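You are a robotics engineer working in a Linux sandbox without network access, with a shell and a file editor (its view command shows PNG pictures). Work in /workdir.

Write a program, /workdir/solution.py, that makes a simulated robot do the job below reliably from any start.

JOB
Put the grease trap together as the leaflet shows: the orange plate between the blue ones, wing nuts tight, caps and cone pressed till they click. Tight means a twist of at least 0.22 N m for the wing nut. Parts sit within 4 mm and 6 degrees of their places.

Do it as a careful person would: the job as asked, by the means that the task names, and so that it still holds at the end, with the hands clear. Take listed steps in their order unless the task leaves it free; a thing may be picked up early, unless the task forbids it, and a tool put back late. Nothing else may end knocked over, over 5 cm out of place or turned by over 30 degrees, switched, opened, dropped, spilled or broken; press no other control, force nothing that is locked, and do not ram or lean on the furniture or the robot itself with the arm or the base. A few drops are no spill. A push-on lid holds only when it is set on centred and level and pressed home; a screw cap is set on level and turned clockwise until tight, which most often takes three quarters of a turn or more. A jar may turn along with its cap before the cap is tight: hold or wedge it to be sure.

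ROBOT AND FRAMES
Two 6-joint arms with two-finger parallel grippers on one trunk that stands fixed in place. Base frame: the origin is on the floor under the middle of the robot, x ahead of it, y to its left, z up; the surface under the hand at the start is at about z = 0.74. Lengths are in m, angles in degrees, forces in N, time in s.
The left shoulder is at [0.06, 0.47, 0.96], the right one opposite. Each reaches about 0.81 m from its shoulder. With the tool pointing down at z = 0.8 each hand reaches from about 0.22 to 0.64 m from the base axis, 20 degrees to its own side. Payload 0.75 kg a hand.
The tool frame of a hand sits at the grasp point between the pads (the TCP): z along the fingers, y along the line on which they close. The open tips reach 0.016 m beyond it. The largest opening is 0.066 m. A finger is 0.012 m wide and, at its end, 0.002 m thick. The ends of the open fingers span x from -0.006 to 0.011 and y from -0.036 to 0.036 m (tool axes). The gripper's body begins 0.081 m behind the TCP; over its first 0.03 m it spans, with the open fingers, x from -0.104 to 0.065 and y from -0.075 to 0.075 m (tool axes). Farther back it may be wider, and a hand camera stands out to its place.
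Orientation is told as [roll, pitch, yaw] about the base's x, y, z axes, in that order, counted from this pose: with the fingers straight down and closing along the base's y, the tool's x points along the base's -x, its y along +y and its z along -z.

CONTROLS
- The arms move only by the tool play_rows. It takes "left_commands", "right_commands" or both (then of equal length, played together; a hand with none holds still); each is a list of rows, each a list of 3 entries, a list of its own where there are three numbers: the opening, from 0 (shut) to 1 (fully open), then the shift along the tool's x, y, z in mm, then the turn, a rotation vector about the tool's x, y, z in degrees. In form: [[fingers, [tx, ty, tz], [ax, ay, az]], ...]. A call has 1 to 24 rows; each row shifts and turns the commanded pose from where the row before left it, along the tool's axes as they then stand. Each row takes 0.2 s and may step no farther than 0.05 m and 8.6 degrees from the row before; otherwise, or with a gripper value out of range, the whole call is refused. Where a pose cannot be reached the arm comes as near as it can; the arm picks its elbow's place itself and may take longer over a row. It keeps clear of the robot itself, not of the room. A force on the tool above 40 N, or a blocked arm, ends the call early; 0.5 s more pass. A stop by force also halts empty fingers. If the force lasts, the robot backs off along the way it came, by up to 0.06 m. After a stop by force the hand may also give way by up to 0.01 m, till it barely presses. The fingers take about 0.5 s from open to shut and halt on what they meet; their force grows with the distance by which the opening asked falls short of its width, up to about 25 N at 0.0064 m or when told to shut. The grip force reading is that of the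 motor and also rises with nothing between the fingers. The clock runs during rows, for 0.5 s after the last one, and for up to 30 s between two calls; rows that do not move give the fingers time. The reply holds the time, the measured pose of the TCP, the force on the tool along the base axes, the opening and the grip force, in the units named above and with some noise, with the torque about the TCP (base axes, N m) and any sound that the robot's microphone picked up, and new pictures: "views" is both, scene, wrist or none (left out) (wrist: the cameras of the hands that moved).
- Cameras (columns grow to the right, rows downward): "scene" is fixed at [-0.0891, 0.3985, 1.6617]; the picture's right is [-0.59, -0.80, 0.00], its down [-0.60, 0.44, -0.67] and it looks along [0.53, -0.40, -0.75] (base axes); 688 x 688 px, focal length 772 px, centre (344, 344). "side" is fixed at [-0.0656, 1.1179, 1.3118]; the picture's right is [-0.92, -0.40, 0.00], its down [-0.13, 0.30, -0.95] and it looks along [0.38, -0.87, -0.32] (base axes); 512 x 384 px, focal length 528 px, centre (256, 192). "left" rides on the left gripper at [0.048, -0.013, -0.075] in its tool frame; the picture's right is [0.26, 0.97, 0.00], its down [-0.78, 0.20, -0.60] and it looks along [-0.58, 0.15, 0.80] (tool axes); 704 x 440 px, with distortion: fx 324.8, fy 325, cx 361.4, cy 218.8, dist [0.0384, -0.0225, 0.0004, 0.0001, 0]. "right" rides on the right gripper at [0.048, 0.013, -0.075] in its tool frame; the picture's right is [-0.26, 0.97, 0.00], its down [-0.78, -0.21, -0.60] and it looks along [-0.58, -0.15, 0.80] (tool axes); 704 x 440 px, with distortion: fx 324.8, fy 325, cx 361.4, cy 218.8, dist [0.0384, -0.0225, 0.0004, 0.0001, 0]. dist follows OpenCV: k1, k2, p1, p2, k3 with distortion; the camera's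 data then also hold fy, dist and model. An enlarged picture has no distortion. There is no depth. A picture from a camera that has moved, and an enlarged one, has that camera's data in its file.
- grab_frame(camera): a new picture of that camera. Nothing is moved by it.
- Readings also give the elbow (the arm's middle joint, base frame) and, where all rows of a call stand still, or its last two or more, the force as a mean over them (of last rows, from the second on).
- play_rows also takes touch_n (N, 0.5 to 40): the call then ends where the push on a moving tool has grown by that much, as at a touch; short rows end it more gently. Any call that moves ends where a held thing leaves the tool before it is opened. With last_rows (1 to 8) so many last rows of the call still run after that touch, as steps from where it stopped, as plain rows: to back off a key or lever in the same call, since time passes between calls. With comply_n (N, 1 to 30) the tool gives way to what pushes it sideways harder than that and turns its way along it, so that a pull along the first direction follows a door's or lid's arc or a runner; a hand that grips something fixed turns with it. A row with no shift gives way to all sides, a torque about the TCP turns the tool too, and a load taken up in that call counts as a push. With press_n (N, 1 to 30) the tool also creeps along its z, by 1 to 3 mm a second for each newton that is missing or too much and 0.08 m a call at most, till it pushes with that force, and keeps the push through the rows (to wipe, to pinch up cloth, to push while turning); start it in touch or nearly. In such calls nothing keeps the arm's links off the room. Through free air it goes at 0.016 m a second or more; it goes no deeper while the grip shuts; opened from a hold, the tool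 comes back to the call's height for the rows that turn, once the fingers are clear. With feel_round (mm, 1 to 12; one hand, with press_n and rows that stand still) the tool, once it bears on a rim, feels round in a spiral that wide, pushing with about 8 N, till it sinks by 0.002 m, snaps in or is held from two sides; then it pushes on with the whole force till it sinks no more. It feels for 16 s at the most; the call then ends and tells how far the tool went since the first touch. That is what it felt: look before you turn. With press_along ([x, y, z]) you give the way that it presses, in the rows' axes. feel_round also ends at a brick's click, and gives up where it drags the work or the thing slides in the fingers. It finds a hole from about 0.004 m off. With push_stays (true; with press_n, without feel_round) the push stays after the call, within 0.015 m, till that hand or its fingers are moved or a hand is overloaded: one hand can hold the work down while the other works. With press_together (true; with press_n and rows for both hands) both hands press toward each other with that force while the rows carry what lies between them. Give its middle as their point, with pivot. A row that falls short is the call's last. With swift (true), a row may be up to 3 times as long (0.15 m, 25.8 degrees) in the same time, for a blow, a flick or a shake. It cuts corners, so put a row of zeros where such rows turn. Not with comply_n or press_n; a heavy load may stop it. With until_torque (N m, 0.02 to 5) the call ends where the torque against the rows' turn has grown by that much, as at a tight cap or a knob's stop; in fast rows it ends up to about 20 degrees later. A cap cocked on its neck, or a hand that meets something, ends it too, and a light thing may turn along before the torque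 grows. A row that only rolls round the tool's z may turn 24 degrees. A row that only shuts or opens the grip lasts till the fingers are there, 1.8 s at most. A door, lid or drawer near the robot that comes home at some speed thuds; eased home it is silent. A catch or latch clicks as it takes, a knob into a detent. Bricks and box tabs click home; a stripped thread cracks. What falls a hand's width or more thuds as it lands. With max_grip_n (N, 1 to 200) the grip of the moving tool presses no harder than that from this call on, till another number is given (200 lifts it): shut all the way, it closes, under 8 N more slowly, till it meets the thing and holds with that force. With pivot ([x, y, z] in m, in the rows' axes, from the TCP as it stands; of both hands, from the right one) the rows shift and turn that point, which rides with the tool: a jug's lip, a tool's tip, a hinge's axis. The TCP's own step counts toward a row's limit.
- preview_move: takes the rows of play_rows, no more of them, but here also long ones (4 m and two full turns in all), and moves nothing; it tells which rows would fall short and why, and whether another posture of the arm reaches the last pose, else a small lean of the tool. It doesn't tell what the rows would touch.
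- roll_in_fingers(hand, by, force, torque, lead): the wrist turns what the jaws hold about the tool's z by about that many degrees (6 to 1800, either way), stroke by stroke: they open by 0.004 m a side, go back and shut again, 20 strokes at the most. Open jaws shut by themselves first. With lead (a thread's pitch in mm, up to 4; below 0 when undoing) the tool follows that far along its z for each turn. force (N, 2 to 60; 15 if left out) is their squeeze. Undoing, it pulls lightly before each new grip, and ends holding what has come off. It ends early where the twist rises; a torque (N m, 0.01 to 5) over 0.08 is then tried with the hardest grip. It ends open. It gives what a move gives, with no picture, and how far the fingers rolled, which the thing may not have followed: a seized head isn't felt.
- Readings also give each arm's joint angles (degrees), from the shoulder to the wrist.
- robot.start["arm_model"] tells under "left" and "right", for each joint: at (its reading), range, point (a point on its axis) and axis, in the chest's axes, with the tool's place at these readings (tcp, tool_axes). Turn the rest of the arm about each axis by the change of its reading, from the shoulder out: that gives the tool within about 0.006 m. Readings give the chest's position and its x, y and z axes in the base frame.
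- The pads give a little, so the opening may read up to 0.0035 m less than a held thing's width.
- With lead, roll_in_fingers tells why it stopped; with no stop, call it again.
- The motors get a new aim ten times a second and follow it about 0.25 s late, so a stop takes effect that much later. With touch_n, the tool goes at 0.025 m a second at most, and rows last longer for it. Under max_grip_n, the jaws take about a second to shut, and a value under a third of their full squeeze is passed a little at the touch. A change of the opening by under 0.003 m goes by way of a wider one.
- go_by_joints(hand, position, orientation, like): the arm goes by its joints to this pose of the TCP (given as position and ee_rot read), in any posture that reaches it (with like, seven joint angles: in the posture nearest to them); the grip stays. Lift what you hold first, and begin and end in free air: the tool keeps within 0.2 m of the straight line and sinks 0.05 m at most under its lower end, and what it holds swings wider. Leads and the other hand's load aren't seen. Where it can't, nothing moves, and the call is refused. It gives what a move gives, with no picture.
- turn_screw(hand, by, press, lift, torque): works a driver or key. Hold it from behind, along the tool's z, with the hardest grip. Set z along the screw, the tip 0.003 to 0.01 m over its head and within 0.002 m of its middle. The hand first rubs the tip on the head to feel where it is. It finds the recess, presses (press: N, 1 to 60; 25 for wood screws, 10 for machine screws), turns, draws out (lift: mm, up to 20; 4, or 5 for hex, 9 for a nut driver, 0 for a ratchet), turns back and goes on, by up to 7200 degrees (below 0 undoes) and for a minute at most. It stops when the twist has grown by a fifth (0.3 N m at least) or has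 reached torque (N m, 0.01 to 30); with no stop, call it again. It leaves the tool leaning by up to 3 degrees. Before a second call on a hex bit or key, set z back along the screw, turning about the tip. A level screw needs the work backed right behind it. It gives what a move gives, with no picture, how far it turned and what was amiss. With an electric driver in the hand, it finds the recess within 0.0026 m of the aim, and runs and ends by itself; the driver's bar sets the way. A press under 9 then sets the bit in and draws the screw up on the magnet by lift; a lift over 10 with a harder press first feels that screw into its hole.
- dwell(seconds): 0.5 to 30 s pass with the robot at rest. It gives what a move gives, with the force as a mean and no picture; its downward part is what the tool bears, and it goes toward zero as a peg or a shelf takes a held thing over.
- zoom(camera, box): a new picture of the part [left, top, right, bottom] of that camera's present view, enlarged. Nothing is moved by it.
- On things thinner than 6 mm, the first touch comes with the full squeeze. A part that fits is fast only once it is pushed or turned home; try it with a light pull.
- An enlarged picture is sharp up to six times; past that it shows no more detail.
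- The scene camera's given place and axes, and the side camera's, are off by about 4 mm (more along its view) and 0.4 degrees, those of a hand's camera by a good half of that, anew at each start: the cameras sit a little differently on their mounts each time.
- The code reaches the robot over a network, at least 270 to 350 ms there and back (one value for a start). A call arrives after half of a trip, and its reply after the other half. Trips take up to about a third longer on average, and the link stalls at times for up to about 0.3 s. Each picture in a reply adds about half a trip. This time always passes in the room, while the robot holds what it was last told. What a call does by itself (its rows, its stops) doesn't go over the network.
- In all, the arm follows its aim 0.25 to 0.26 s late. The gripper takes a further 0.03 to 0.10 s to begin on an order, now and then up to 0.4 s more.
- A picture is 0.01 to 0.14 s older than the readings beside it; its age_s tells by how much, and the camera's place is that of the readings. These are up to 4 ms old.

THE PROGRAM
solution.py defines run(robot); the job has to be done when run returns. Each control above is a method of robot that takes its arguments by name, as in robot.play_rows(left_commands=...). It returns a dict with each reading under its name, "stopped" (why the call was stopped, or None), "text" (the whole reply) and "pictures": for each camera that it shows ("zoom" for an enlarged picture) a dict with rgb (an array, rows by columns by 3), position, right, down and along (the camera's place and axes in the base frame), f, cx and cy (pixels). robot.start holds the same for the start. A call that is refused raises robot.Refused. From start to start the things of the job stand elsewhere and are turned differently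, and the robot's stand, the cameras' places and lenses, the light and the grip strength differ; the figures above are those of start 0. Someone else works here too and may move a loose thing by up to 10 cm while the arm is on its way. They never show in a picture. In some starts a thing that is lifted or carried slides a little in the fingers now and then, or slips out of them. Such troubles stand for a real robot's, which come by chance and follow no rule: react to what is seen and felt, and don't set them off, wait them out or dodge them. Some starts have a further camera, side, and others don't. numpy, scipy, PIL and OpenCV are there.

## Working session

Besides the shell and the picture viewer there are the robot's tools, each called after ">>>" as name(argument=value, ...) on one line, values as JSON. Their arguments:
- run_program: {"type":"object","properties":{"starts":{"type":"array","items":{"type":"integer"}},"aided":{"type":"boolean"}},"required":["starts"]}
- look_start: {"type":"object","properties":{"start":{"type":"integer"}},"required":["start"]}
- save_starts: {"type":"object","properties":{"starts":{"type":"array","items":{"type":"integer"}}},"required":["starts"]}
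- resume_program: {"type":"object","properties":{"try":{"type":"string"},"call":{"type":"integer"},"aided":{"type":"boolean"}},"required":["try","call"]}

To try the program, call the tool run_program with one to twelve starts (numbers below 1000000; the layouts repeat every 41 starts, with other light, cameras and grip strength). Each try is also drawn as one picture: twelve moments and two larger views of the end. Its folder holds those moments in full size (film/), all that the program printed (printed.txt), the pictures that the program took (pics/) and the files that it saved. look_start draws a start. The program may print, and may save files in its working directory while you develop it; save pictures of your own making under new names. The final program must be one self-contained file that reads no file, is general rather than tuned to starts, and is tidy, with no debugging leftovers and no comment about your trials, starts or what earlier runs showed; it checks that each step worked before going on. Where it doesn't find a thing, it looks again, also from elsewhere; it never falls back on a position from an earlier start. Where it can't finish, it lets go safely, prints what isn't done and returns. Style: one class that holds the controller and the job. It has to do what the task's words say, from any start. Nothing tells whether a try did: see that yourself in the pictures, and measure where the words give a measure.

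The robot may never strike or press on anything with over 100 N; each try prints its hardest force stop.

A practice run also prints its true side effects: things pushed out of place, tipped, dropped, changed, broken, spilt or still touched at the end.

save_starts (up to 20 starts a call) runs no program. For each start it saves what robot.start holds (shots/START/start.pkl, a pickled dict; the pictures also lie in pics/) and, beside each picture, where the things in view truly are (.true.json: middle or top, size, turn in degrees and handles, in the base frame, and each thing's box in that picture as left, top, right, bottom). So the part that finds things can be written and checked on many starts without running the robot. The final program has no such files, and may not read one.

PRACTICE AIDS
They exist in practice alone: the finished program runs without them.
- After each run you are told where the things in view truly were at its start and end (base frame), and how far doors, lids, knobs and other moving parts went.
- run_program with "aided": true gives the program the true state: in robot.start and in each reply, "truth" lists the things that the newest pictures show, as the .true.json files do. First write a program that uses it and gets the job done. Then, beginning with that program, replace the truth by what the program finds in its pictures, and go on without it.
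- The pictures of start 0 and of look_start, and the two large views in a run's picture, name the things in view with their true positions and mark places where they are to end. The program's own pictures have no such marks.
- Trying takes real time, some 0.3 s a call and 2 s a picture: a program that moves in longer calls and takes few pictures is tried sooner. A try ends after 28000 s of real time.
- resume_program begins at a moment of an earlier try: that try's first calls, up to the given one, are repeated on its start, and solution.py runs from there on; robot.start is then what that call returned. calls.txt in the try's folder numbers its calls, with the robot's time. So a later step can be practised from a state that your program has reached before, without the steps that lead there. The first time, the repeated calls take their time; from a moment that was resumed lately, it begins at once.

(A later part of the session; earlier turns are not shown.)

```bash
cd /workdir; grep -n "TAKE lid" runs/043_start78/log.txt | head; awk '/TAKE lid/{f=1} f{print; n++} n>130{exit}' runs/043_start78/log.txt | cut -c1-190
```

```text
660:[459 t904 r1767] TAKE lid right tilt 20 cost 1.0
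841:[580 t1067 r2209] TAKE lid right tilt 10 cost 1.0
1031:[716 t1263 r2679] TAKE lid right tilt 10 cost 1.0
1058:[737 t1316 r2771] TAKE lid right tilt 20 cost 1.0
[459 t904 r1767] TAKE lid right tilt 20 cost 1.0
[461 t913 r1781]  drive r 31 to [ 0.48 -0.5   0.83] miss [ 2.66 -1.5   4.36] [ 0.5 -0.3 -0.4] F [ 2.7 -0.7  2.6] op 65.9 {'rest': 2}
[462 t913 r1784] picture v085_right.jpg
[462 t913 r1784]    rack       ok  m0.70 n274 s1 step [-1.68  0.56  1.69] [0.21 0.12 0.08] 
[462 t913 r1784]    tank       ok  m0.63 n157 s26 step [ 1.76 -6.29  0.4 ] [ 0.24  0.06 -0.22] 
[462 t913 r1784]    lid        ok  m0.74 n416 s9 step [0.32 0.93 1.57] [-0.13 -0.19 -0.07] 
[463 t915 r1787]  drive r  4 to [ 0.48 -0.5   0.8 ] miss [-0.08  0.64 -0.01] [ 0.  -0.   0.2] F [0.4 0.1 3.3] op 30.0 
[464 t917 r1789]  drive r  3 to [ 0.48 -0.5   0.77] miss [ 1.17 -0.83  1.82] [-0.3 -0.3 -0.1] F [ 1.4 -0.9  3.3] op 30.0 
[465 t918 r1792]  drive r  1 to [ 0.48 -0.5   0.77] miss [-1.63  0.53 -1.98] [0.1 0.2 0.1] F [-4.   1.6  2.2] op 30.0 
[466 t920 r1794]  drive r  1 to [ 0.48 -0.5   0.77] miss [-2.03  0.74 -2.  ] [0.1 0.3 0.3] F [ 2.2 -1.4 -4.1] op 30.0 
[467 t921 r1796]  drive r  1 to [ 0.48 -0.5   0.77] miss [-1.02  0.63 -1.16] [0.1 0.2 0. ] F [-0.3 -0.6 -6. ] op 30.0 
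[468 t922 r1799]  drive r  1 to [ 0.48 -0.5   0.77] miss [ 0.69 -0.09  0.29] [ 0.1  0.  -0.2] F [-0.6  0.6 -6.3] op 30.0 
[469 t923 r1801]  opening 0 [15.7]
[470 t925 r1806]  drive r  4 to [ 0.48 -0.5   0.8 ] miss [-1.28 -1.3  -1.43] [-0.3  0.3  0.2] F [ 3.6 -0.8 -8.6] op 15.7 {'rest': 2}
[471 t925 r1809] picture v086_right.jpg
[471 t925 r1809]    rack       ok  m0.70 n288 s1 step [-0.75  0.17  0.54] [ 0.08 -0.12  0.  ] 
[471 t925 r1809]    lid        ok  m0.67 n212 s1 step [-0.05  0.59  0.72] [-0.22 -0.66  0.05] 
[471 t925 r1809] INSERT lid
[473 t936 r1831]  drive r 35 to [0.39 0.01 0.92] miss [-2.39 -0.86 -2.44] [-0.2  0.7  0.2] F [1.5 0.5 0.8] op 15.7 {'rest': 2}
[474 t936 r1834] picture v087_right.jpg
[474 t936 r1834]    rack       ok  m0.87 n160 s1 step [-0.02 -0.85  0.42] [ 0.07 -0.13 -0.14] 
[474 t936 r1834]    lid        ok  m0.74 n214 s8 step [ 0.22  1.02 -0.49] [0.06 0.03 0.06] 
[475 t936 r1839] picture v088_scene.jpg
[475 t936 r1839]    tank       ok  m0.55 n94 s19 step [-4.61  1.26  0.15] [-0.37  0.24  1.39] WIDE 
[475 t936 r1839]    lid        ok  m0.82 n299 s13 step [-0.43  0.21 -1.07] [ 0.4   0.66 -0.31] 
[476 t936 r1843] picture v089_right.jpg
[476 t936 r1843]    lid        ok  m0.75 n212 s2 step [ 0.11  0.29 -0.06] [ 0.01 -0.11  0.05] 
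[477 t939 r1849]  drive r  1 to [0.38 0.01 0.92] miss [-0.53 -0.89 -5.72] [-0.4  0.3  0.2] F [ 6.1  7.7 -6.1] op 15.7 
[478 t940 r1852]  drive r  1 to [0.38 0.01 0.92] miss [-0.1   0.42 -1.75] [-0.4  0.2 -0.3] F [ 0.6  1.9 -8. ] op 15.7 
[479 t940 r1856] picture v090_scene.jpg
[479 t940 r1856]    tank       ok  m0.51 n92 s15 step [-0.05 -0.01  0.22] [-0.36  0.18  0.04] 
[479 t940 r1856]    lid        ok  m0.80 n303 s13 step [ 1.5  -0.18  0.73] [ 0.    0.09 -0.05] 
[480 t940 r1860] picture v091_right.jpg
[480 t940 r1860]    lid        ok  m0.73 n207 s2 step [ 0.11  0.23 -0.09] [ 0.01 -0.12  0.09] 
[481 t943 r1863]  drive r  1 to [0.38 0.01 0.91] miss [-1.    0.74  0.72] [-0.  -0.2 -0. ] F [12.5 14.9 -2.2] op 15.7 
[482 t944 r1867]  drive r  1 to [0.38 0.01 0.91] miss [0.45 0.09 2.74] [ 0.3 -0.2  0.2] F [2.3 2.7 1.3] op 15.7 
[483 t946 r1871]  drive r  1 to [0.38 0.01 0.91] miss [ 0.36 -0.62  1.71] [ 0.1 -0.1  0.1] F [1.8 2.  2.2] op 15.7 
[484 t947 r1874]  drive r  1 to [0.38 0.01 0.91] miss [ 0.03 -0.9  -0.54] [-0.2  0.1  0.1] F [ -7.  -10.4  -3.1] op 15.7 
[485 t948 r1877]  drive r  1 to [0.38 0.01 0.91] miss [-0.6   0.12 -0.22] [-0.2  0.1 -0.3] F [-4.4 -6.4 -5.7] op 15.7 
[486 t950 r1880]  drive r  1 to [0.38 0.01 0.91] miss [-0.56  0.37  0.81] [0.1 0.1 0.3] F [-1.  -1.   0.2] op 15.7 {'free': False}
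[487 t951 r1883]  drive r  1 to [0.38 0.01 0.9 ] miss [-0.06  0.56  3.14] [ 0.2 -0.1  0.1] F [1.9 0.8 5.7] op 15.7 {'free': False}
[488 t952 r1887]  drive r  1 to [0.38 0.01 0.9 ] miss [0.06 1.81 4.82] [ 0.6 -0.4 -0. ] F [2.4 2.7 3.8] op 15.7 {'free': False}
[489 t953 r1890]  drive r  1 to [0.38 0.01 0.9 ] miss [0.15 1.72 4.08] [ 0.4 -0.3  0. ] F [0.5 2.1 2.4] op 15.7 {'free': False}
[490 t955 r1894]  drive r  1 to [0.38 0.01 0.9 ] miss [0.05 1.62 3.23] [ 0.3 -0.2  0.1] F [0.5 1.3 2.7] op 15.7 {'free': False}
[491 t956 r1897]  drive r  1 to [0.38 0.01 0.9 ] miss [0.06 1.51 2.6 ] [ 0.3 -0.2  0.1] F [-0.3  0.7  1.9] op 15.7 {'free': False}
[492 t957 r1900]  drive r  1 to [0.38 0.01 0.89] miss [0.26 1.51 5.01] [ 0.3 -0.3  0. ] F [1.7 2.  8.9] op 15.7 {'free': False}
[493 t957 r1904] picture v092_right.jpg
[493 t957 r1904]    lid        ok  m0.76 n224 s1 step [ 0.1   0.12 -0.05] [ 3.2  -0.35 -0.21] WIDE 
[494 t957 r1908] picture v093_scene.jpg
[494 t957 r1908]    tank       ok  m0.49 n77 s19 step [-0.11 -0.3   0.03] [-0.41 -0.05 -0.21] 
[494 t957 r1908]    lid        ok  m0.84 n264 s6 step [-0.84  0.4  -0.05] [-0.06  0.61 -0.01] 
[495 t957 r1913] picture v094_right.jpg
[495 t957 r1913]    lid        ok  m0.75 n222 s1 step [ 0.09 -0.04  0.02] [-0.01 -0.13  0.  ] 
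[496 t962 r1920]  drive r  4 to [0.38 0.02 0.92] miss [-1.27  1.03 -3.14] [-0.4  0.2  0.2] F [-0.3  1.1 -7.3] op 15.7 {'free': False}
[497 t963 r1923]  drive r  2 to [0.38 0.02 0.92] miss [ 0.76 -0.69  0.34] [-0.3 -0.3  0.3] F [-10.1 -13.1  -4.7] op 15.7 
[498 t963 r1926] picture v095_scene.jpg
[498 t963 r1926]    tank       ok  m0.54 n104 s16 step [-0.16 -0.2   0.2 ] [-0.38  0.15  0.05] 
[498 t963 r1926]    lid        ok  m0.82 n306 s4 step [ 0.89 -0.52 -0.25] [ 0.12  0.15 -0.07] 
[499 t963 r1931] picture v096_right.jpg
[499 t963 r1932]    lid        ok  m0.73 n219 s1 step [ 0.03 -0.05  0.06] [ 0.08 -0.1   0.01] 
[500 t966 r1935]  drive r  1 to [0.38 0.02 0.92] miss [0.13 0.64 1.74] [ 0.3  0.3 -0.3] F [ 8.3 11.6 -2. ] op 15.7 
[501 t967 r1939]  drive r  1 to [0.38 0.02 0.91] miss [-0.12 -0.53  0.5 ] [-0. -0. -0.] F [0.9 1.3 1.5] op 15.7 
[502 t968 r1942]  drive r  1 to [0.38 0.02 0.91] miss [-0.41  0.36 -0.59] [ 0.   0.1 -0.1] F [1.2 1.3 0.7] op 15.7 
[503 t970 r1945]  drive r  1 to [0.38 0.02 0.91] miss [-0.4   0.24  0.02] [ 0.1 -0.1  0.2] F [6.7 8.5 9.2] op 15.7 {'free': False}
[504 t971 r1949]  drive r  1 to [0.38 0.02 0.9 ] miss [-0.09  0.73  3.07] [ 0.4 -0.2  0.1] F [ 4.5  5.  10.9] op 15.7 {'free': False}
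[505 t971 r1953] picture v097_scene.jpg
[505 t971 r1953]    tank       ok  m0.51 n81 s14 step [-0.16 -0.3   0.01] [-0.34  0.17  0.04] 
[505 t971 r1953]    lid        ok  m0.81 n305 s1 step [ 0.21 -0.01  0.06] [-0.06  0.14 -0.03] 
[506 t971 r1957] picture v098_right.jpg
[506 t971 r1957]    lid        ok  m0.75 n221 s3 step [ 0.08  0.03 -0.12] [ 0.16 -0.15  0.03] 
[507 t974 r1962]  drive r  2 to [0.38 0.02 0.92] miss [-1.83  0.23 -3.77] [-0.4  0.3  0.4] F [ 1.8  1.6 -7.7] op 15.7 {'free': False}
[508 t975 r1966]  drive r  1 to [0.38 0.02 0.92] miss [-0.31  0.61 -3.83] [ 0.2 -0.   0.3] F [ 4.6  5.5 -7. ] op 15.7 
[509 t977 r1969]  drive r  1 to [0.38 0.02 0.92] miss [-0.4   0.25  0.83] [-0.1  0.3 -0.1] F [ 2.1  2.  -6.3] op 15.7 
[510 t977 r1971] picture v099_scene.jpg
[510 t977 r1971]    tank       ok  m0.52 n108 s14 step [-0.1  -0.15  0.16] [-0.37  0.1   0.02] 
[510 t977 r1972]    lid        ok  m0.78 n302 s2 step [0.48 0.15 0.34] [-0.02 -0.   -0.09] 
[511 t977 r1975] picture v100_right.jpg
[511 t977 r1975]    lid        ok  m0.73 n224 s0 step [ 0.01 -0.05  0.06] [-0.05 -0.05 -0.02] 
[512 t979 r1979]  drive r  1 to [0.38 0.02 0.92] miss [ 0.25 -0.21  0.89] [-0.2 -0.4 -0.1] F [10.7 14.  -2.7] op 15.7 
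[513 t981 r1981]  drive r  1 to [0.38 0.02 0.91] miss [-0.63 -1.04 -2.34] [-0.2 -0.1 -0. ] F [3.2 5.3 0. ] op 15.7 
[514 t982 r1985]  drive r  1 to [0.38 0.02 0.91] miss [-0.06  0.37  2.14] [-0.2  0.2  0.1] F [ -8.9 -11.5  -3.2] op 15.7 
[515 t983 r1989]  drive r  1 to [0.38 0.02 0.91] miss [-0.14  0.25 -0.64] [-0.   0.2  0.1] F [11.3 13.1 -2.2] op 15.7 
[516 t984 r1992]  drive r  1 to [0.38 0.02 0.91] miss [-0.33 -0.28  0.65] [ 0.2 -0.2  0. ] F [ 3.8  6.  -0.4] op 15.7 {'free': False}
[517 t986 r1996]  drive r  1 to [0.38 0.02 0.9 ] miss [0.17 0.6  3.7 ] [ 0.4 -0.4 -0. ] F [0.5 0.5 0.8] op 15.7 {'free': False}
[518 t987 r2000]  drive r  1 to [0.38 0.02 0.9 ] miss [0.83 1.04 6.56] [ 1.  -0.3 -0.1] F [0.8 1.5 8.8] op 15.7 {'free': False}
[519 t987 r2003] picture v101_scene.jpg
[519 t987 r2003]    tank       ok  m0.52 n80 s12 step [-0.03 -0.12  0.07] [-0.29  0.22  0.05] 
[519 t987 r2003]    lid        ok  m0.81 n301 s8 step [-0.16  0.16 -0.09] [-0.46  0.22  0.09] 
[520 t987 r2008] picture v102_right.jpg
[520 t987 r2008]    lid        ok  m0.76 n220 s16 step [ 0.08  0.08 -0.23] [-0.41  0.05  0.04] 
[521 t990 r2013]  drive r  2 to [0.38 0.02 0.92] miss [-2.63 -0.53 -3.27] [-0.2  0.3  0.2] F [ 1.1  2.  -8.9] op 15.7 {'free': False}
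[521 t990 r2013] SETBACK the lid doesn't go into its place
[522 t991 r2017] CHECKPOINT setback
[522 t991 r2017] RECOVER
[523 t993 r2020] INSERT lid
[524 t994 r2023]  drive r  2 to [0.38 0.02 0.92] miss [-0.61 -1.09 -1.74] [-0.1  0.1 -0.2] F [-3.9 -6.1 -3.6] op 15.7 {'rest': 2}
[525 t994 r2025] picture v103_right.jpg
[525 t994 r2025]    rack       ok  m0.86 n162 s7 step [-0.42 -1.55 -2.68] [-0.14  0.35 -0.19] 
[525 t994 r2025]    lid        ok  m0.74 n219 s0 step [ 0.03 -0.03  0.16] [-0.57 -0.24 -0.02] 
[526 t994 r2028] picture v104_scene.jpg
[526 t994 r2029]    tank       ok  m0.53 n109 s13 step [-0.12 -0.19  0.11] [-0.34  0.13  0.04] 
[526 t994 r2029]    lid        ok  m0.77 n306 s8 step [-0.72  0.35 -0.68] [ 0.22  0.41 -0.21] 
[527 t994 r2033] picture v105_right.jpg
[527 t994 r2033]    lid        ok  m0.74 n224 s1 step [ 0.1  -0.06  0.14] [-0.05 -0.09  0.05] 
[528 t994 r2036] picture v106_scene.jpg
[528 t994 r2036]    tank       ok  m0.52 n109 s12 step [-0.06 -0.12  0.16] [-0.32  0.15 -0.02] 
[528 t994 r2036]    lid        ok  m0.78 n305 s1 step [-0.01  0.09 -0.16] [ 0.03  0.12 -0.07] 
[529 t994 r2040] picture v107_right.jpg
[529 t994 r2040]    lid        ok  m0.74 n223 s1 step [ 0.07 -0.02  0.08] [-0.02 -0.07  0.04] 
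[530 t999 r2044]  drive r  1 to [0.38 0.01 0.92] miss [-1.7   1.28  2.7 ] [ 0.  -0.1  0.3] F [-0.8  0.5  1.1] op 15.7 
[531 t1001 r2047]  drive r  1 to [0.38 0.01 0.91] miss [0.97 0.3  0.81] [0.2 0.  0.1] F [-0.8 -0.7  0.9] op 15.7 
[532 t1002 r2050]  drive r  1 to [0.38 0.01 0.91] miss [0.36 0.69 1.92] [ 0.2  0.  -0.3] F [3.8 3.  0.2] op 15.7 
[533 t1003 r2052]  drive r  1 to [0.38 0.01 0.91] miss [-0.43 -0.22 -0.6 ] [0.1 0.  0.2] F [4.2 5.6 0.2] op 15.7 
[534 t1005 r2055]  drive r  1 to [0.38 0.01 0.91] miss [0.79 0.63 1.08] [ 0.4 -0.4 -0.1] F [2.  1.5 1.2] op 15.7 {'free': False}
[535 t1006 r2058]  drive r  1 to [0.38 0.01 0.9 ] miss [0.49 0.33 3.16] [ 0.3 -0.3 -0.1] F [-2.4 -3.   0.4] op 15.7 {'free': False}
[536 t1007 r2064]  drive r  1 to [0.38 0.01 0.9 ] miss [1.6  1.4  6.23] [ 0.6 -0.5 -0.2] F [2.5 1.3 8.9] op 15.7 {'free': False}
[537 t1007 r2067] picture v108_scene.jpg
[537 t1007 r2067]    tank       ok  m0.49 n84 s11 step [-0.04 -0.11  0.05] [-0.27  0.22 -0.01] 
[537 t1007 r2067]    lid        ok  m0.81 n305 s4 step [ 0.45 -0.4  -0.26] [-0.1   0.26  0.03] 
[538 t1007 r2071] picture v109_right.jpg
[538 t1007 r2071]    lid        ok  m0.76 n220 s2 step [ 0.07  0.03 -0.06] [-0.13 -0.03  0.05] 
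[539 t1010 r2077]  drive r  2 to [0.38 0.02 0.92] miss [-0.32 -0.58 -4.92] [-0.5 -0.  -0.2] F [ 1.2  2.7 -9.2] op 15.7 {'free': False}
[540 t1012 r2080]  drive r  1 to [0.38 0.01 0.92] miss [ 0.14 -0.14 -2.88] [-0.1 -0.2  0.2] F [ 0.4  1.  -8. ] op 15.7 
[541 t1012 r2083] picture v110_scene.jpg
[541 t1012 r2083]    tank       ok  m0.53 n88 s11 step [-0.04 -0.1   0.07] [-0.27  0.19 -0.04] 
[541 t1012 r2083]    lid        ok  m0.83 n303 s11 step [0.84 0.4  1.02] [-0.12 -0.   -0.12] 
[542 t1012 r2087] picture v111_right.jpg
[542 t1012 r2087]    lid        ok  m0.73 n222 s2 step [ 0.05  0.02 -0.01] [-0.16 -0.06  0.05] 
[543 t1014 r2090]  drive r  1 to [0.38 0.01 0.92] miss [-0.04  0.97  0.71] [0.2 0.  0. ] F [11.2 14.7 -3.3] op 15.7 
[544 t1015 r2093]  drive r  1 to [0.38 0.01 0.91] miss [-0.55  0.26 -0.11] [ 0.1 -0.1  0.1] F [ 6.5  6.6 -0.9] op 15.7 
[545 t1017 r2096]  drive r  1 to [0.38 0.01 0.91] miss [-0.13 -0.27  0.5 ] [ 0.2 -0.1 -0.2] F [3.7 4.1 0.6] op 15.7 
```

```bash
cd /workdir; for s in 042_start72 042_start73 042_start74 042_start75 043_start76 043_start77 043_start79 043_start80 043_start81 043_start82 043_start83; do echo == $s; awk '/INSERT lid/{f=1} f{print} /RESTS/{if(f)exit}' runs/$s/log.txt | grep -v " drive " | cut -c1-150; done
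```

```text
== 042_start72
[433 t802 r1124] INSERT lid
[436 t812 r1139] picture v085_right.jpg
[436 t812 r1139]    lid        ok  m0.67 n245 s2 step [-0.06 -0.5   0.27] [-0.09 -0.    0.03] 
[437 t812 r1141] picture v086_scene.jpg
[437 t812 r1141]    tank       ok  m0.63 n92 s9 step [ 0.1  -0.22  0.05] [-0.11 -0.01  0.7 ] 
[437 t812 r1141]    lid        ok  m0.71 n471 s8 step [-0.03 -1.97  1.79] [ 0.33  0.05 -0.23] 
[438 t812 r1143] picture v087_right.jpg
[438 t812 r1143]    lid        ok  m0.67 n242 s0 step [-0.04 -0.08  0.05] [-0.05  0.02  0.02] 
[441 t816 r1149] picture v088_scene.jpg
[441 t816 r1149]    tank       ok  m0.63 n87 s3 step [-0.28 -0.13  0.07] [-0.14 -0.04  0.15] 
[441 t816 r1149]    lid        ok  m0.71 n466 s17 step [ 0.6  -0.7   1.88] [-0.01  0.03 -0.07] 
[442 t816 r1151] picture v089_right.jpg
[442 t816 r1151]    lid        ok  m0.67 n238 s1 step [-0.09 -0.22  0.09] [-0.02  0.    0.  ] 
[455 t832 r1178] picture v090_right.jpg
[455 t832 r1178]    lid        ok  m0.69 n269 s0 step [-0.06 -0.15  0.01] [ 3.3   0.3  -0.11] WIDE 
[456 t832 r1181] picture v091_scene.jpg
[456 t832 r1181]    tank       ok  m0.55 n57 s3 step [-0.22 -0.16 -0.  ] [-0.16  0.03  0.1 ] 
[456 t832 r1181]    lid        ok  m0.71 n466 s10 step [-1.18 -1.57  1.28] [0.07 0.02 0.02] 
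[457 t832 r1184] picture v092_right.jpg
[457 t832 r1184]    lid        ok  m0.69 n268 s0 step [ 0.1   0.13 -0.08] [-0.02  0.02 -0.01] 
[460 t838 r1192] picture v093_scene.jpg
[460 t838 r1192]    tank       ok  m0.57 n90 s3 step [-0.25 -0.19  0.03] [-0.17  0.02  0.06] 
[460 t838 r1192]    lid        ok  m0.73 n466 s11 step [ 1.46  1.17 -0.58] [ 0.22  0.27 -0.15] 
[461 t838 r1194] picture v094_right.jpg
[461 t838 r1194]    lid        ok  m0.68 n266 s1 step [ 0.04 -0.02  0.04] [ 0.07 -0.02 -0.07] 
[477 t857 r1228] picture v095_right.jpg
[477 t857 r1228]    lid        ok  m0.71 n393 s0 step [ 0.08  0.13 -0.15] [ 3.07  0.02 -0.21] WIDE 
[478 t857 r1231] picture v096_scene.jpg
[478 t857 r1231]    tank       ok  m0.57 n56 s4 step [-0.18  0.07  0.11] [-0.11  0.02  0.2 ] 
[478 t857 r1231]    lid        ok  m0.73 n472 s4 step [-0.81 -1.34  0.71] [-0.06 -0.02 -0.09] 
[479 t857 r1234] picture v097_right.jpg
[479 t857 r1234]    lid        ok  m0.71 n391 s0 step [ 0.07  0.1  -0.04] [0.   0.01 0.01] 
[482 t863 r1243] picture v098_scene.jpg
[482 t863 r1243]    tank       ok  m0.68 n94 s4 step [-0.16  0.07  0.14] [-0.1  -0.02  0.18] 
[482 t863 r1243]    lid        ok  m0.81 n462 s6 step [ 1.06  0.89 -0.11] [ 0.12  0.23 -0.02] 
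[483 t863 r1245] picture v099_right.jpg
[483 t863 r1245]    lid        ok  m0.71 n393 s0 step [ 0.02 -0.    0.01] [0.02 0.01 0.01] 
[496 t880 r1273] RESTS 1.9
== 042_start73
[452 t826 r1134] INSERT lid
[455 t836 r1150] picture v095_right.jpg
[455 t836 r1150]    rack       ok  m0.83 n266 s0 step [ 0.42 -0.4   0.45] [ 0.1   0.03 -0.04] 
[455 t836 r1150]    lid        ok  m0.74 n213 s6 step [ 0.25  0.82 -7.01] [ 0.05 -0.49  0.07] 
[456 t836 r1152] picture v096_scene.jpg
[456 t836 r1153]    tank       ok  m0.71 n208 s29 step [-2.12  1.92 -0.25] [ 0.04 -0.18 -0.18] 
[456 t836 r1153]    lid        ok  m0.72 n715 s7 step [-0.55 -0.93  0.67] [ 0.21  0.72 -0.15] 
[457 t836 r1155] picture v097_right.jpg
[457 t836 r1155]    lid        ok  m0.76 n211 s1 step [ 0.07  0.09 -0.06] [-0.01 -0.16  0.06] 
[459 t839 r1159] picture v098_scene.jpg
[459 t839 r1159]    tank       ok  m0.71 n201 s8 step [-0.33  0.23 -0.22] [ 0.02 -0.21 -0.13] 
[459 t839 r1159]    lid        ok  m0.72 n715 s7 step [0.76 0.04 0.47] [ 0.03  0.11 -0.1 ] 
[460 t839 r1161] picture v099_right.jpg
[460 t839 r1161]    lid        ok  m0.76 n211 s0 step [ 0.02  0.01 -0.03] [ 0.01 -0.09  0.03] 
[473 t857 r1186] RESTS 1.0
== 042_start74
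[487 t906 r1264] INSERT lid
[490 t915 r1279] picture v096_right.jpg
[490 t915 r1279]    rack       ok  m0.87 n141 s2 step [-1.44  0.54 -0.65] [-0.11 -0.11  0.34] 
[490 t915 r1279]    lid        ok  m0.74 n241 s1 step [-0.15 -0.07 -0.02] [ 0.01  0.26 -0.1 ] 
[491 t915 r1281] picture v097_scene.jpg
[491 t915 r1281]    tank       ok  m0.62 n93 s5 step [-1.29 -0.49  0.04] [-0.17  0.06  0.28] 
[491 t915 r1281]    lid        ok  m0.75 n465 s17 step [-1.   -2.64  2.52] [ 0.34  0.3  -0.04] 
[492 t915 r1283] picture v098_right.jpg
[492 t915 r1283]    lid        ok  m0.74 n240 s1 step [-0.08  0.05 -0.07] [-0.04  0.08 -0.03] 
[493 t915 r1285] picture v099_scene.jpg
[493 t915 r1285]    tank       ok  m0.60 n87 s2 step [0.08 0.11 0.11] [-0.12  0.06  0.02] 
[493 t915 r1285]    lid        ok  m0.76 n466 s2 step [ 0.08 -0.61  0.48] [0.05 0.09 0.01] 
[494 t915 r1288] picture v100_right.jpg
[494 t915 r1288]    lid        ok  m0.75 n239 s0 step [-0.06  0.05 -0.06] [-0.02  0.05 -0.01] 
[509 t937 r1322] RESTS 2.9
== 042_start75
[453 t877 r1207] INSERT lid
[457 t892 r1231] picture v089_right.jpg
[457 t892 r1231]    rack       ok  m0.85 n240 s1 step [ 0.07  0.25 -0.27] [ 0.12  0.01 -0.15] 
[457 t892 r1231]    lid        ok  m0.79 n218 s5 step [ 0.04 -0.03 -6.32] [-0.01 -0.42 -0.03] 
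[458 t892 r1233] picture v090_scene.jpg
[458 t892 r1234]    tank       ok  m0.75 n201 s10 step [-0.15 -0.65 -0.08] [ 0.04  0.32 -0.19] 
[458 t892 r1234]    lid        ok  m0.74 n721 s6 step [-1.38 -0.62  0.22] [ 0.17  0.46 -0.2 ] 
[459 t892 r1236] picture v091_right.jpg
[459 t892 r1236]    lid        ok  m0.79 n217 s0 step [ 0.06  0.07 -0.01] [-0.01 -0.11  0.04] 
[461 t896 r1240] picture v092_scene.jpg
[461 t896 r1240]    tank       ok  m0.76 n208 s8 step [ 0.04 -0.01 -0.09] [ 0.02  0.29 -0.04] 
[461 t896 r1240]    lid        ok  m0.74 n720 s15 step [1.22 0.86 0.46] [-0.04 -0.01 -0.11] 
[462 t896 r1243] picture v093_right.jpg
[462 t896 r1243]    lid        ok  m0.81 n215 s1 step [ 0.07  0.09 -0.14] [ 0.12 -0.08  0.05] 
[479 t919 r1276] RESTS 1.4
== 043_start76
[464 t831 r1642] INSERT lid
[467 t842 r1677] picture v087_right.jpg
[467 t842 r1677]    lid        ok  m0.70 n351 s0 step [-0.    0.01 -0.13] [-0.05 -0.04 -0.04] 
[468 t842 r1680] picture v088_scene.jpg
[468 t842 r1680]    tank       ok  m0.75 n204 s3 step [-0.38 -0.28 -0.04] [ 0.    0.18 -0.11] 
[468 t842 r1681]    lid        ok  m0.74 n713 s1 step [ 0.18  0.86 -0.54] [ 0.14 -0.12  0.09] 
[469 t842 r1685] picture v089_right.jpg
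[469 t842 r1685]    lid        ok  m0.70 n353 s0 step [-0.01 -0.03 -0.03] [ 0.01 -0.01 -0.04] 
[471 t845 r1692] picture v090_scene.jpg
[471 t845 r1692]    tank       ok  m0.74 n210 s4 step [-0.03  0.02 -0.05] [-0.06  0.18 -0.01] 
[471 t845 r1692]    lid        ok  m0.72 n717 s2 step [-0.45  0.09 -0.07] [-0.12  0.01  0.02] 
[472 t845 r1696] picture v091_right.jpg
[472 t845 r1696]    lid        ok  m0.70 n352 s0 step [-0.   -0.02 -0.01] [-0.01  0.   -0.03] 
[484 t862 r1741] RESTS 1.9
== 043_start77
[416 t756 r1516] INSERT lid
[419 t766 r1548] picture v080_right.jpg
[419 t766 r1548]    lid        ok  m0.73 n247 s2 step [-0.09 -0.46  0.08] [ 0.05  0.14 -0.03] 
[420 t766 r1552] picture v081_scene.jpg
[420 t766 r1552]    tank       ok  m0.70 n191 s10 step [-0.78  1.28  0.17] [0.16 0.24 0.18] 
[420 t766 r1552]    lid        ok  m0.76 n699 s1 step [-0.55  0.07  0.74] [-0.07  0.17 -0.06] 
[421 t766 r1556] picture v082_right.jpg
[421 t766 r1556]    lid        ok  m0.73 n248 s1 step [-0.06 -0.22  0.07] [-0.    0.04 -0.01] 
[424 t770 r1570] picture v083_scene.jpg
[424 t770 r1570]    tank       ok  m0.72 n189 s5 step [-0.04  0.14  0.16] [0.13 0.18 0.01] 
[424 t770 r1570]    lid        ok  m0.75 n698 s10 step [1.19 0.06 0.8 ] [0.05 0.08 0.04] 
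[425 t770 r1575] picture v084_right.jpg
[425 t770 r1575]    lid        ok  m0.72 n248 s0 step [-0.06 -0.01 -0.04] [ 0.01  0.05 -0.01] 
[436 t785 r1613] RESTS 1.3
== 043_start79
[454 t834 r1701] INSERT lid
[457 t845 r1734] picture v087_right.jpg
[457 t845 r1734]    lid        ok  m0.73 n342 s9 step [-0.4  -0.1   0.25] [ 0.17 -0.43  0.22] 
[458 t845 r1737] picture v088_scene.jpg
[458 t845 r1738]    tank       ok  m0.60 n101 s11 step [-1.39 -1.59 -0.03] [-0.22 -0.05  0.74] 
[458 t845 r1738]    lid        ok  m0.70 n469 s6 step [-0.57 -1.97  1.34] [-0.1  -0.15 -0.03] 
[459 t845 r1742] picture v089_right.jpg
[459 t845 r1742]    lid        ok  m0.73 n343 s2 step [-0.18  0.03  0.02] [ 0.02 -0.14  0.08] 
[461 t848 r1750] picture v090_scene.jpg
[461 t848 r1750]    tank       ok  m0.58 n68 s10 step [ 0.25 -0.37  0.01] [-0.3   0.02 -0.12] 
[461 t848 r1750]    lid        ok  m0.76 n467 s6 step [ 0.74 -1.    0.34] [ 0.03 -0.03 -0.03] 
[462 t848 r1754] picture v091_right.jpg
[462 t848 r1754]    lid        ok  m0.76 n340 s1 step [-0.12  0.03  0.02] [ 0.01 -0.06  0.04] 
[475 t866 r1813] RESTS 2.9
== 043_start80
[419 t764 r1430] INSERT lid
[422 t773 r1467] picture v080_right.jpg
[422 t773 r1467]    lid        ok  m0.71 n234 s4 step [-0.45 -1.07 -5.45] [-0.12  0.28 -0.19] 
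[423 t773 r1472] picture v081_scene.jpg
[423 t773 r1472]    tank       ok  m0.72 n187 s4 step [-0.21  1.1   0.06] [0.07 0.16 0.01] 
[423 t773 r1472]    lid        ok  m0.78 n713 s2 step [0.32 1.2  0.11] [-0.11  0.04 -0.07] 
[424 t773 r1477] picture v082_right.jpg
[424 t773 r1478]    lid        ok  m0.70 n232 s0 step [-0.07 -0.03 -0.04] [0.02 0.02 0.01] 
[426 t777 r1484] picture v083_scene.jpg
[426 t777 r1485]    tank       ok  m0.73 n194 s2 step [-0.01  0.11  0.1 ] [ 0.05  0.13 -0.02] 
[426 t777 r1485]    lid        ok  m0.75 n707 s3 step [-0.66  0.35  0.22] [-0.01 -0.02 -0.03] 
[427 t777 r1490] picture v084_right.jpg
[427 t777 r1490]    lid        ok  m0.69 n231 s0 step [ 0.    0.08 -0.09] [ 0.01 -0.02  0.01] 
[443 t799 r1565] RESTS 1.3
== 043_start81
[427 t770 r1606] INSERT lid
[430 t780 r1647] picture v084_right.jpg
[430 t780 r1647]    lid        ok  m0.68 n346 s9 step [-0.42 -0.1   0.24] [ 0.18 -0.45  0.16] 
[431 t780 r1651] picture v085_scene.jpg
[431 t780 r1651]    tank       ok  m0.71 n213 s6 step [ 0.21 -1.26 -0.25] [-0.04 -0.21 -0.03] 
[431 t780 r1651]    lid        ok  m0.72 n715 s5 step [-1.97 -0.3  -0.46] [-0.07 -0.34  0.08] 
[432 t780 r1655] picture v086_right.jpg
[432 t780 r1655]    lid        ok  m0.68 n347 s1 step [-0.17 -0.01  0.09] [ 0.   -0.13  0.03] 
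[434 t784 r1662] picture v087_scene.jpg
[434 t784 r1662]    tank       ok  m0.75 n208 s6 step [ 0.1  -0.12 -0.3 ] [-0.05 -0.24 -0.01] 
[434 t784 r1662]    lid        ok  m0.72 n714 s10 step [ 1.14 -0.05  0.37] [ 0.   -0.07 -0.04] 
[435 t784 r1667] picture v088_right.jpg
[435 t784 r1667]    lid        ok  m0.68 n347 s1 step [-0.12 -0.01  0.05] [ 0.   -0.07 -0.01] 
[448 t802 r1720] RESTS 1.0
== 043_start82
[455 t855 r1738] INSERT lid
[458 t866 r1772] picture v091_right.jpg
[458 t866 r1772]    lid        ok  m0.65 n340 s9 step [ 0.52 -0.1   0.2 ] [ 0.15  0.37 -0.15] 
[459 t866 r1776] picture v092_scene.jpg
[459 t866 r1776]    tank       ok  m0.62 n143 s3 step [ 0.33 -0.45  0.05] [-0.13 -0.04 -0.42] 
[459 t866 r1776]    lid        ok  m0.80 n387 s18 step [-1.47 -0.07  0.03] [ 0.12 -1.27  0.34] 
[460 t866 r1782] picture v093_right.jpg
[460 t866 r1782]    lid        ok  m0.65 n338 s4 step [ 0.29 -0.01  0.07] [-0.02  0.22 -0.06] 
[462 t870 r1789] picture v094_scene.jpg
[462 t870 r1789]    tank       ok  m0.60 n132 s1 step [-0.    0.08  0.04] [-0.09 -0.07  0.03] 
[462 t870 r1789]    lid        ok  m0.82 n393 s5 step [ 0.54 -0.54 -0.02] [ 0.07 -0.2   0.13] 
[463 t870 r1793] picture v095_right.jpg
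[463 t870 r1794]    lid        ok  m0.65 n343 s2 step [ 0.17 -0.    0.04] [-0.01  0.13 -0.04] 
[478 t890 r1847] RESTS 1.1
== 043_start83
[477 t912 r1873] INSERT lid
[481 t925 r1910] picture v110_right.jpg
[481 t925 r1910]    lid        ok  m0.74 n233 s0 step [-0.06  0.03 -0.05] [-0.01  0.08 -0.04] 
[482 t925 r1913] picture v111_scene.jpg
[482 t925 r1913]    tank       ok  m0.56 n106 s27 step [-1.49 -2.46  0.16] [-0.47  0.08  0.27] 
[482 t925 r1913]    lid        ok  m0.84 n305 s1 step [ 0.37 -0.08  0.15] [-0.13  0.26 -0.07] 
[483 t925 r1918] picture v112_right.jpg
[483 t925 r1918]    lid        ok  m0.74 n232 s0 step [-0.02  0.04 -0.04] [ 0.02  0.   -0.02] 
[485 t928 r1925] picture v113_scene.jpg
[485 t928 r1925]    tank       ok  m0.56 n84 s13 step [-0.66 -0.44  0.07] [-0.33  0.    0.26] 
[485 t928 r1925]    lid        ok  m0.85 n303 s11 step [ 1.03 -0.41  0.19] [ 0.21 -0.07 -0.05] 
[486 t928 r1929] picture v114_right.jpg
[486 t928 r1929]    lid        ok  m0.74 n232 s4 step [-0.04  0.    0.06] [ 0.25 -0.03 -0.07] 
[494 t938 r1955] picture v115_scene.jpg
[494 t938 r1955]    tank       ok  m0.60 n78 s11 step [-0.14 -0.18  0.09] [-0.33 -0.02 -0.03] 
[494 t938 r1955]    lid        ok  m0.82 n300 s2 step [ 0.39 -0.    0.35] [-0.08  0.   -0.02] 
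[495 t938 r1958] picture v116_right.jpg
[495 t938 r1958]    lid        ok  m0.71 n237 s2 step [-0.07 -0.21  0.11] [ 0.04  0.03 -0.12] 
[497 t941 r1964] picture v117_scene.jpg
[497 t941 r1964]    tank       ok  m0.58 n84 s11 step [-0.12 -0.23  0.08] [-0.33  0.03 -0.03] 
[497 t941 r1964]    lid        ok  m0.86 n300 s0 step [ 0.04 -0.04 -0.07] [ 0.08  0.02 -0.04] 
[498 t941 r1967] picture v118_right.jpg
[498 t941 r1967]    lid        ok  m0.70 n241 s1 step [-0.04 -0.19  0.08] [ 0.04 -0.01 -0.08] 
[515 t964 r2029] RESTS 0.6
```

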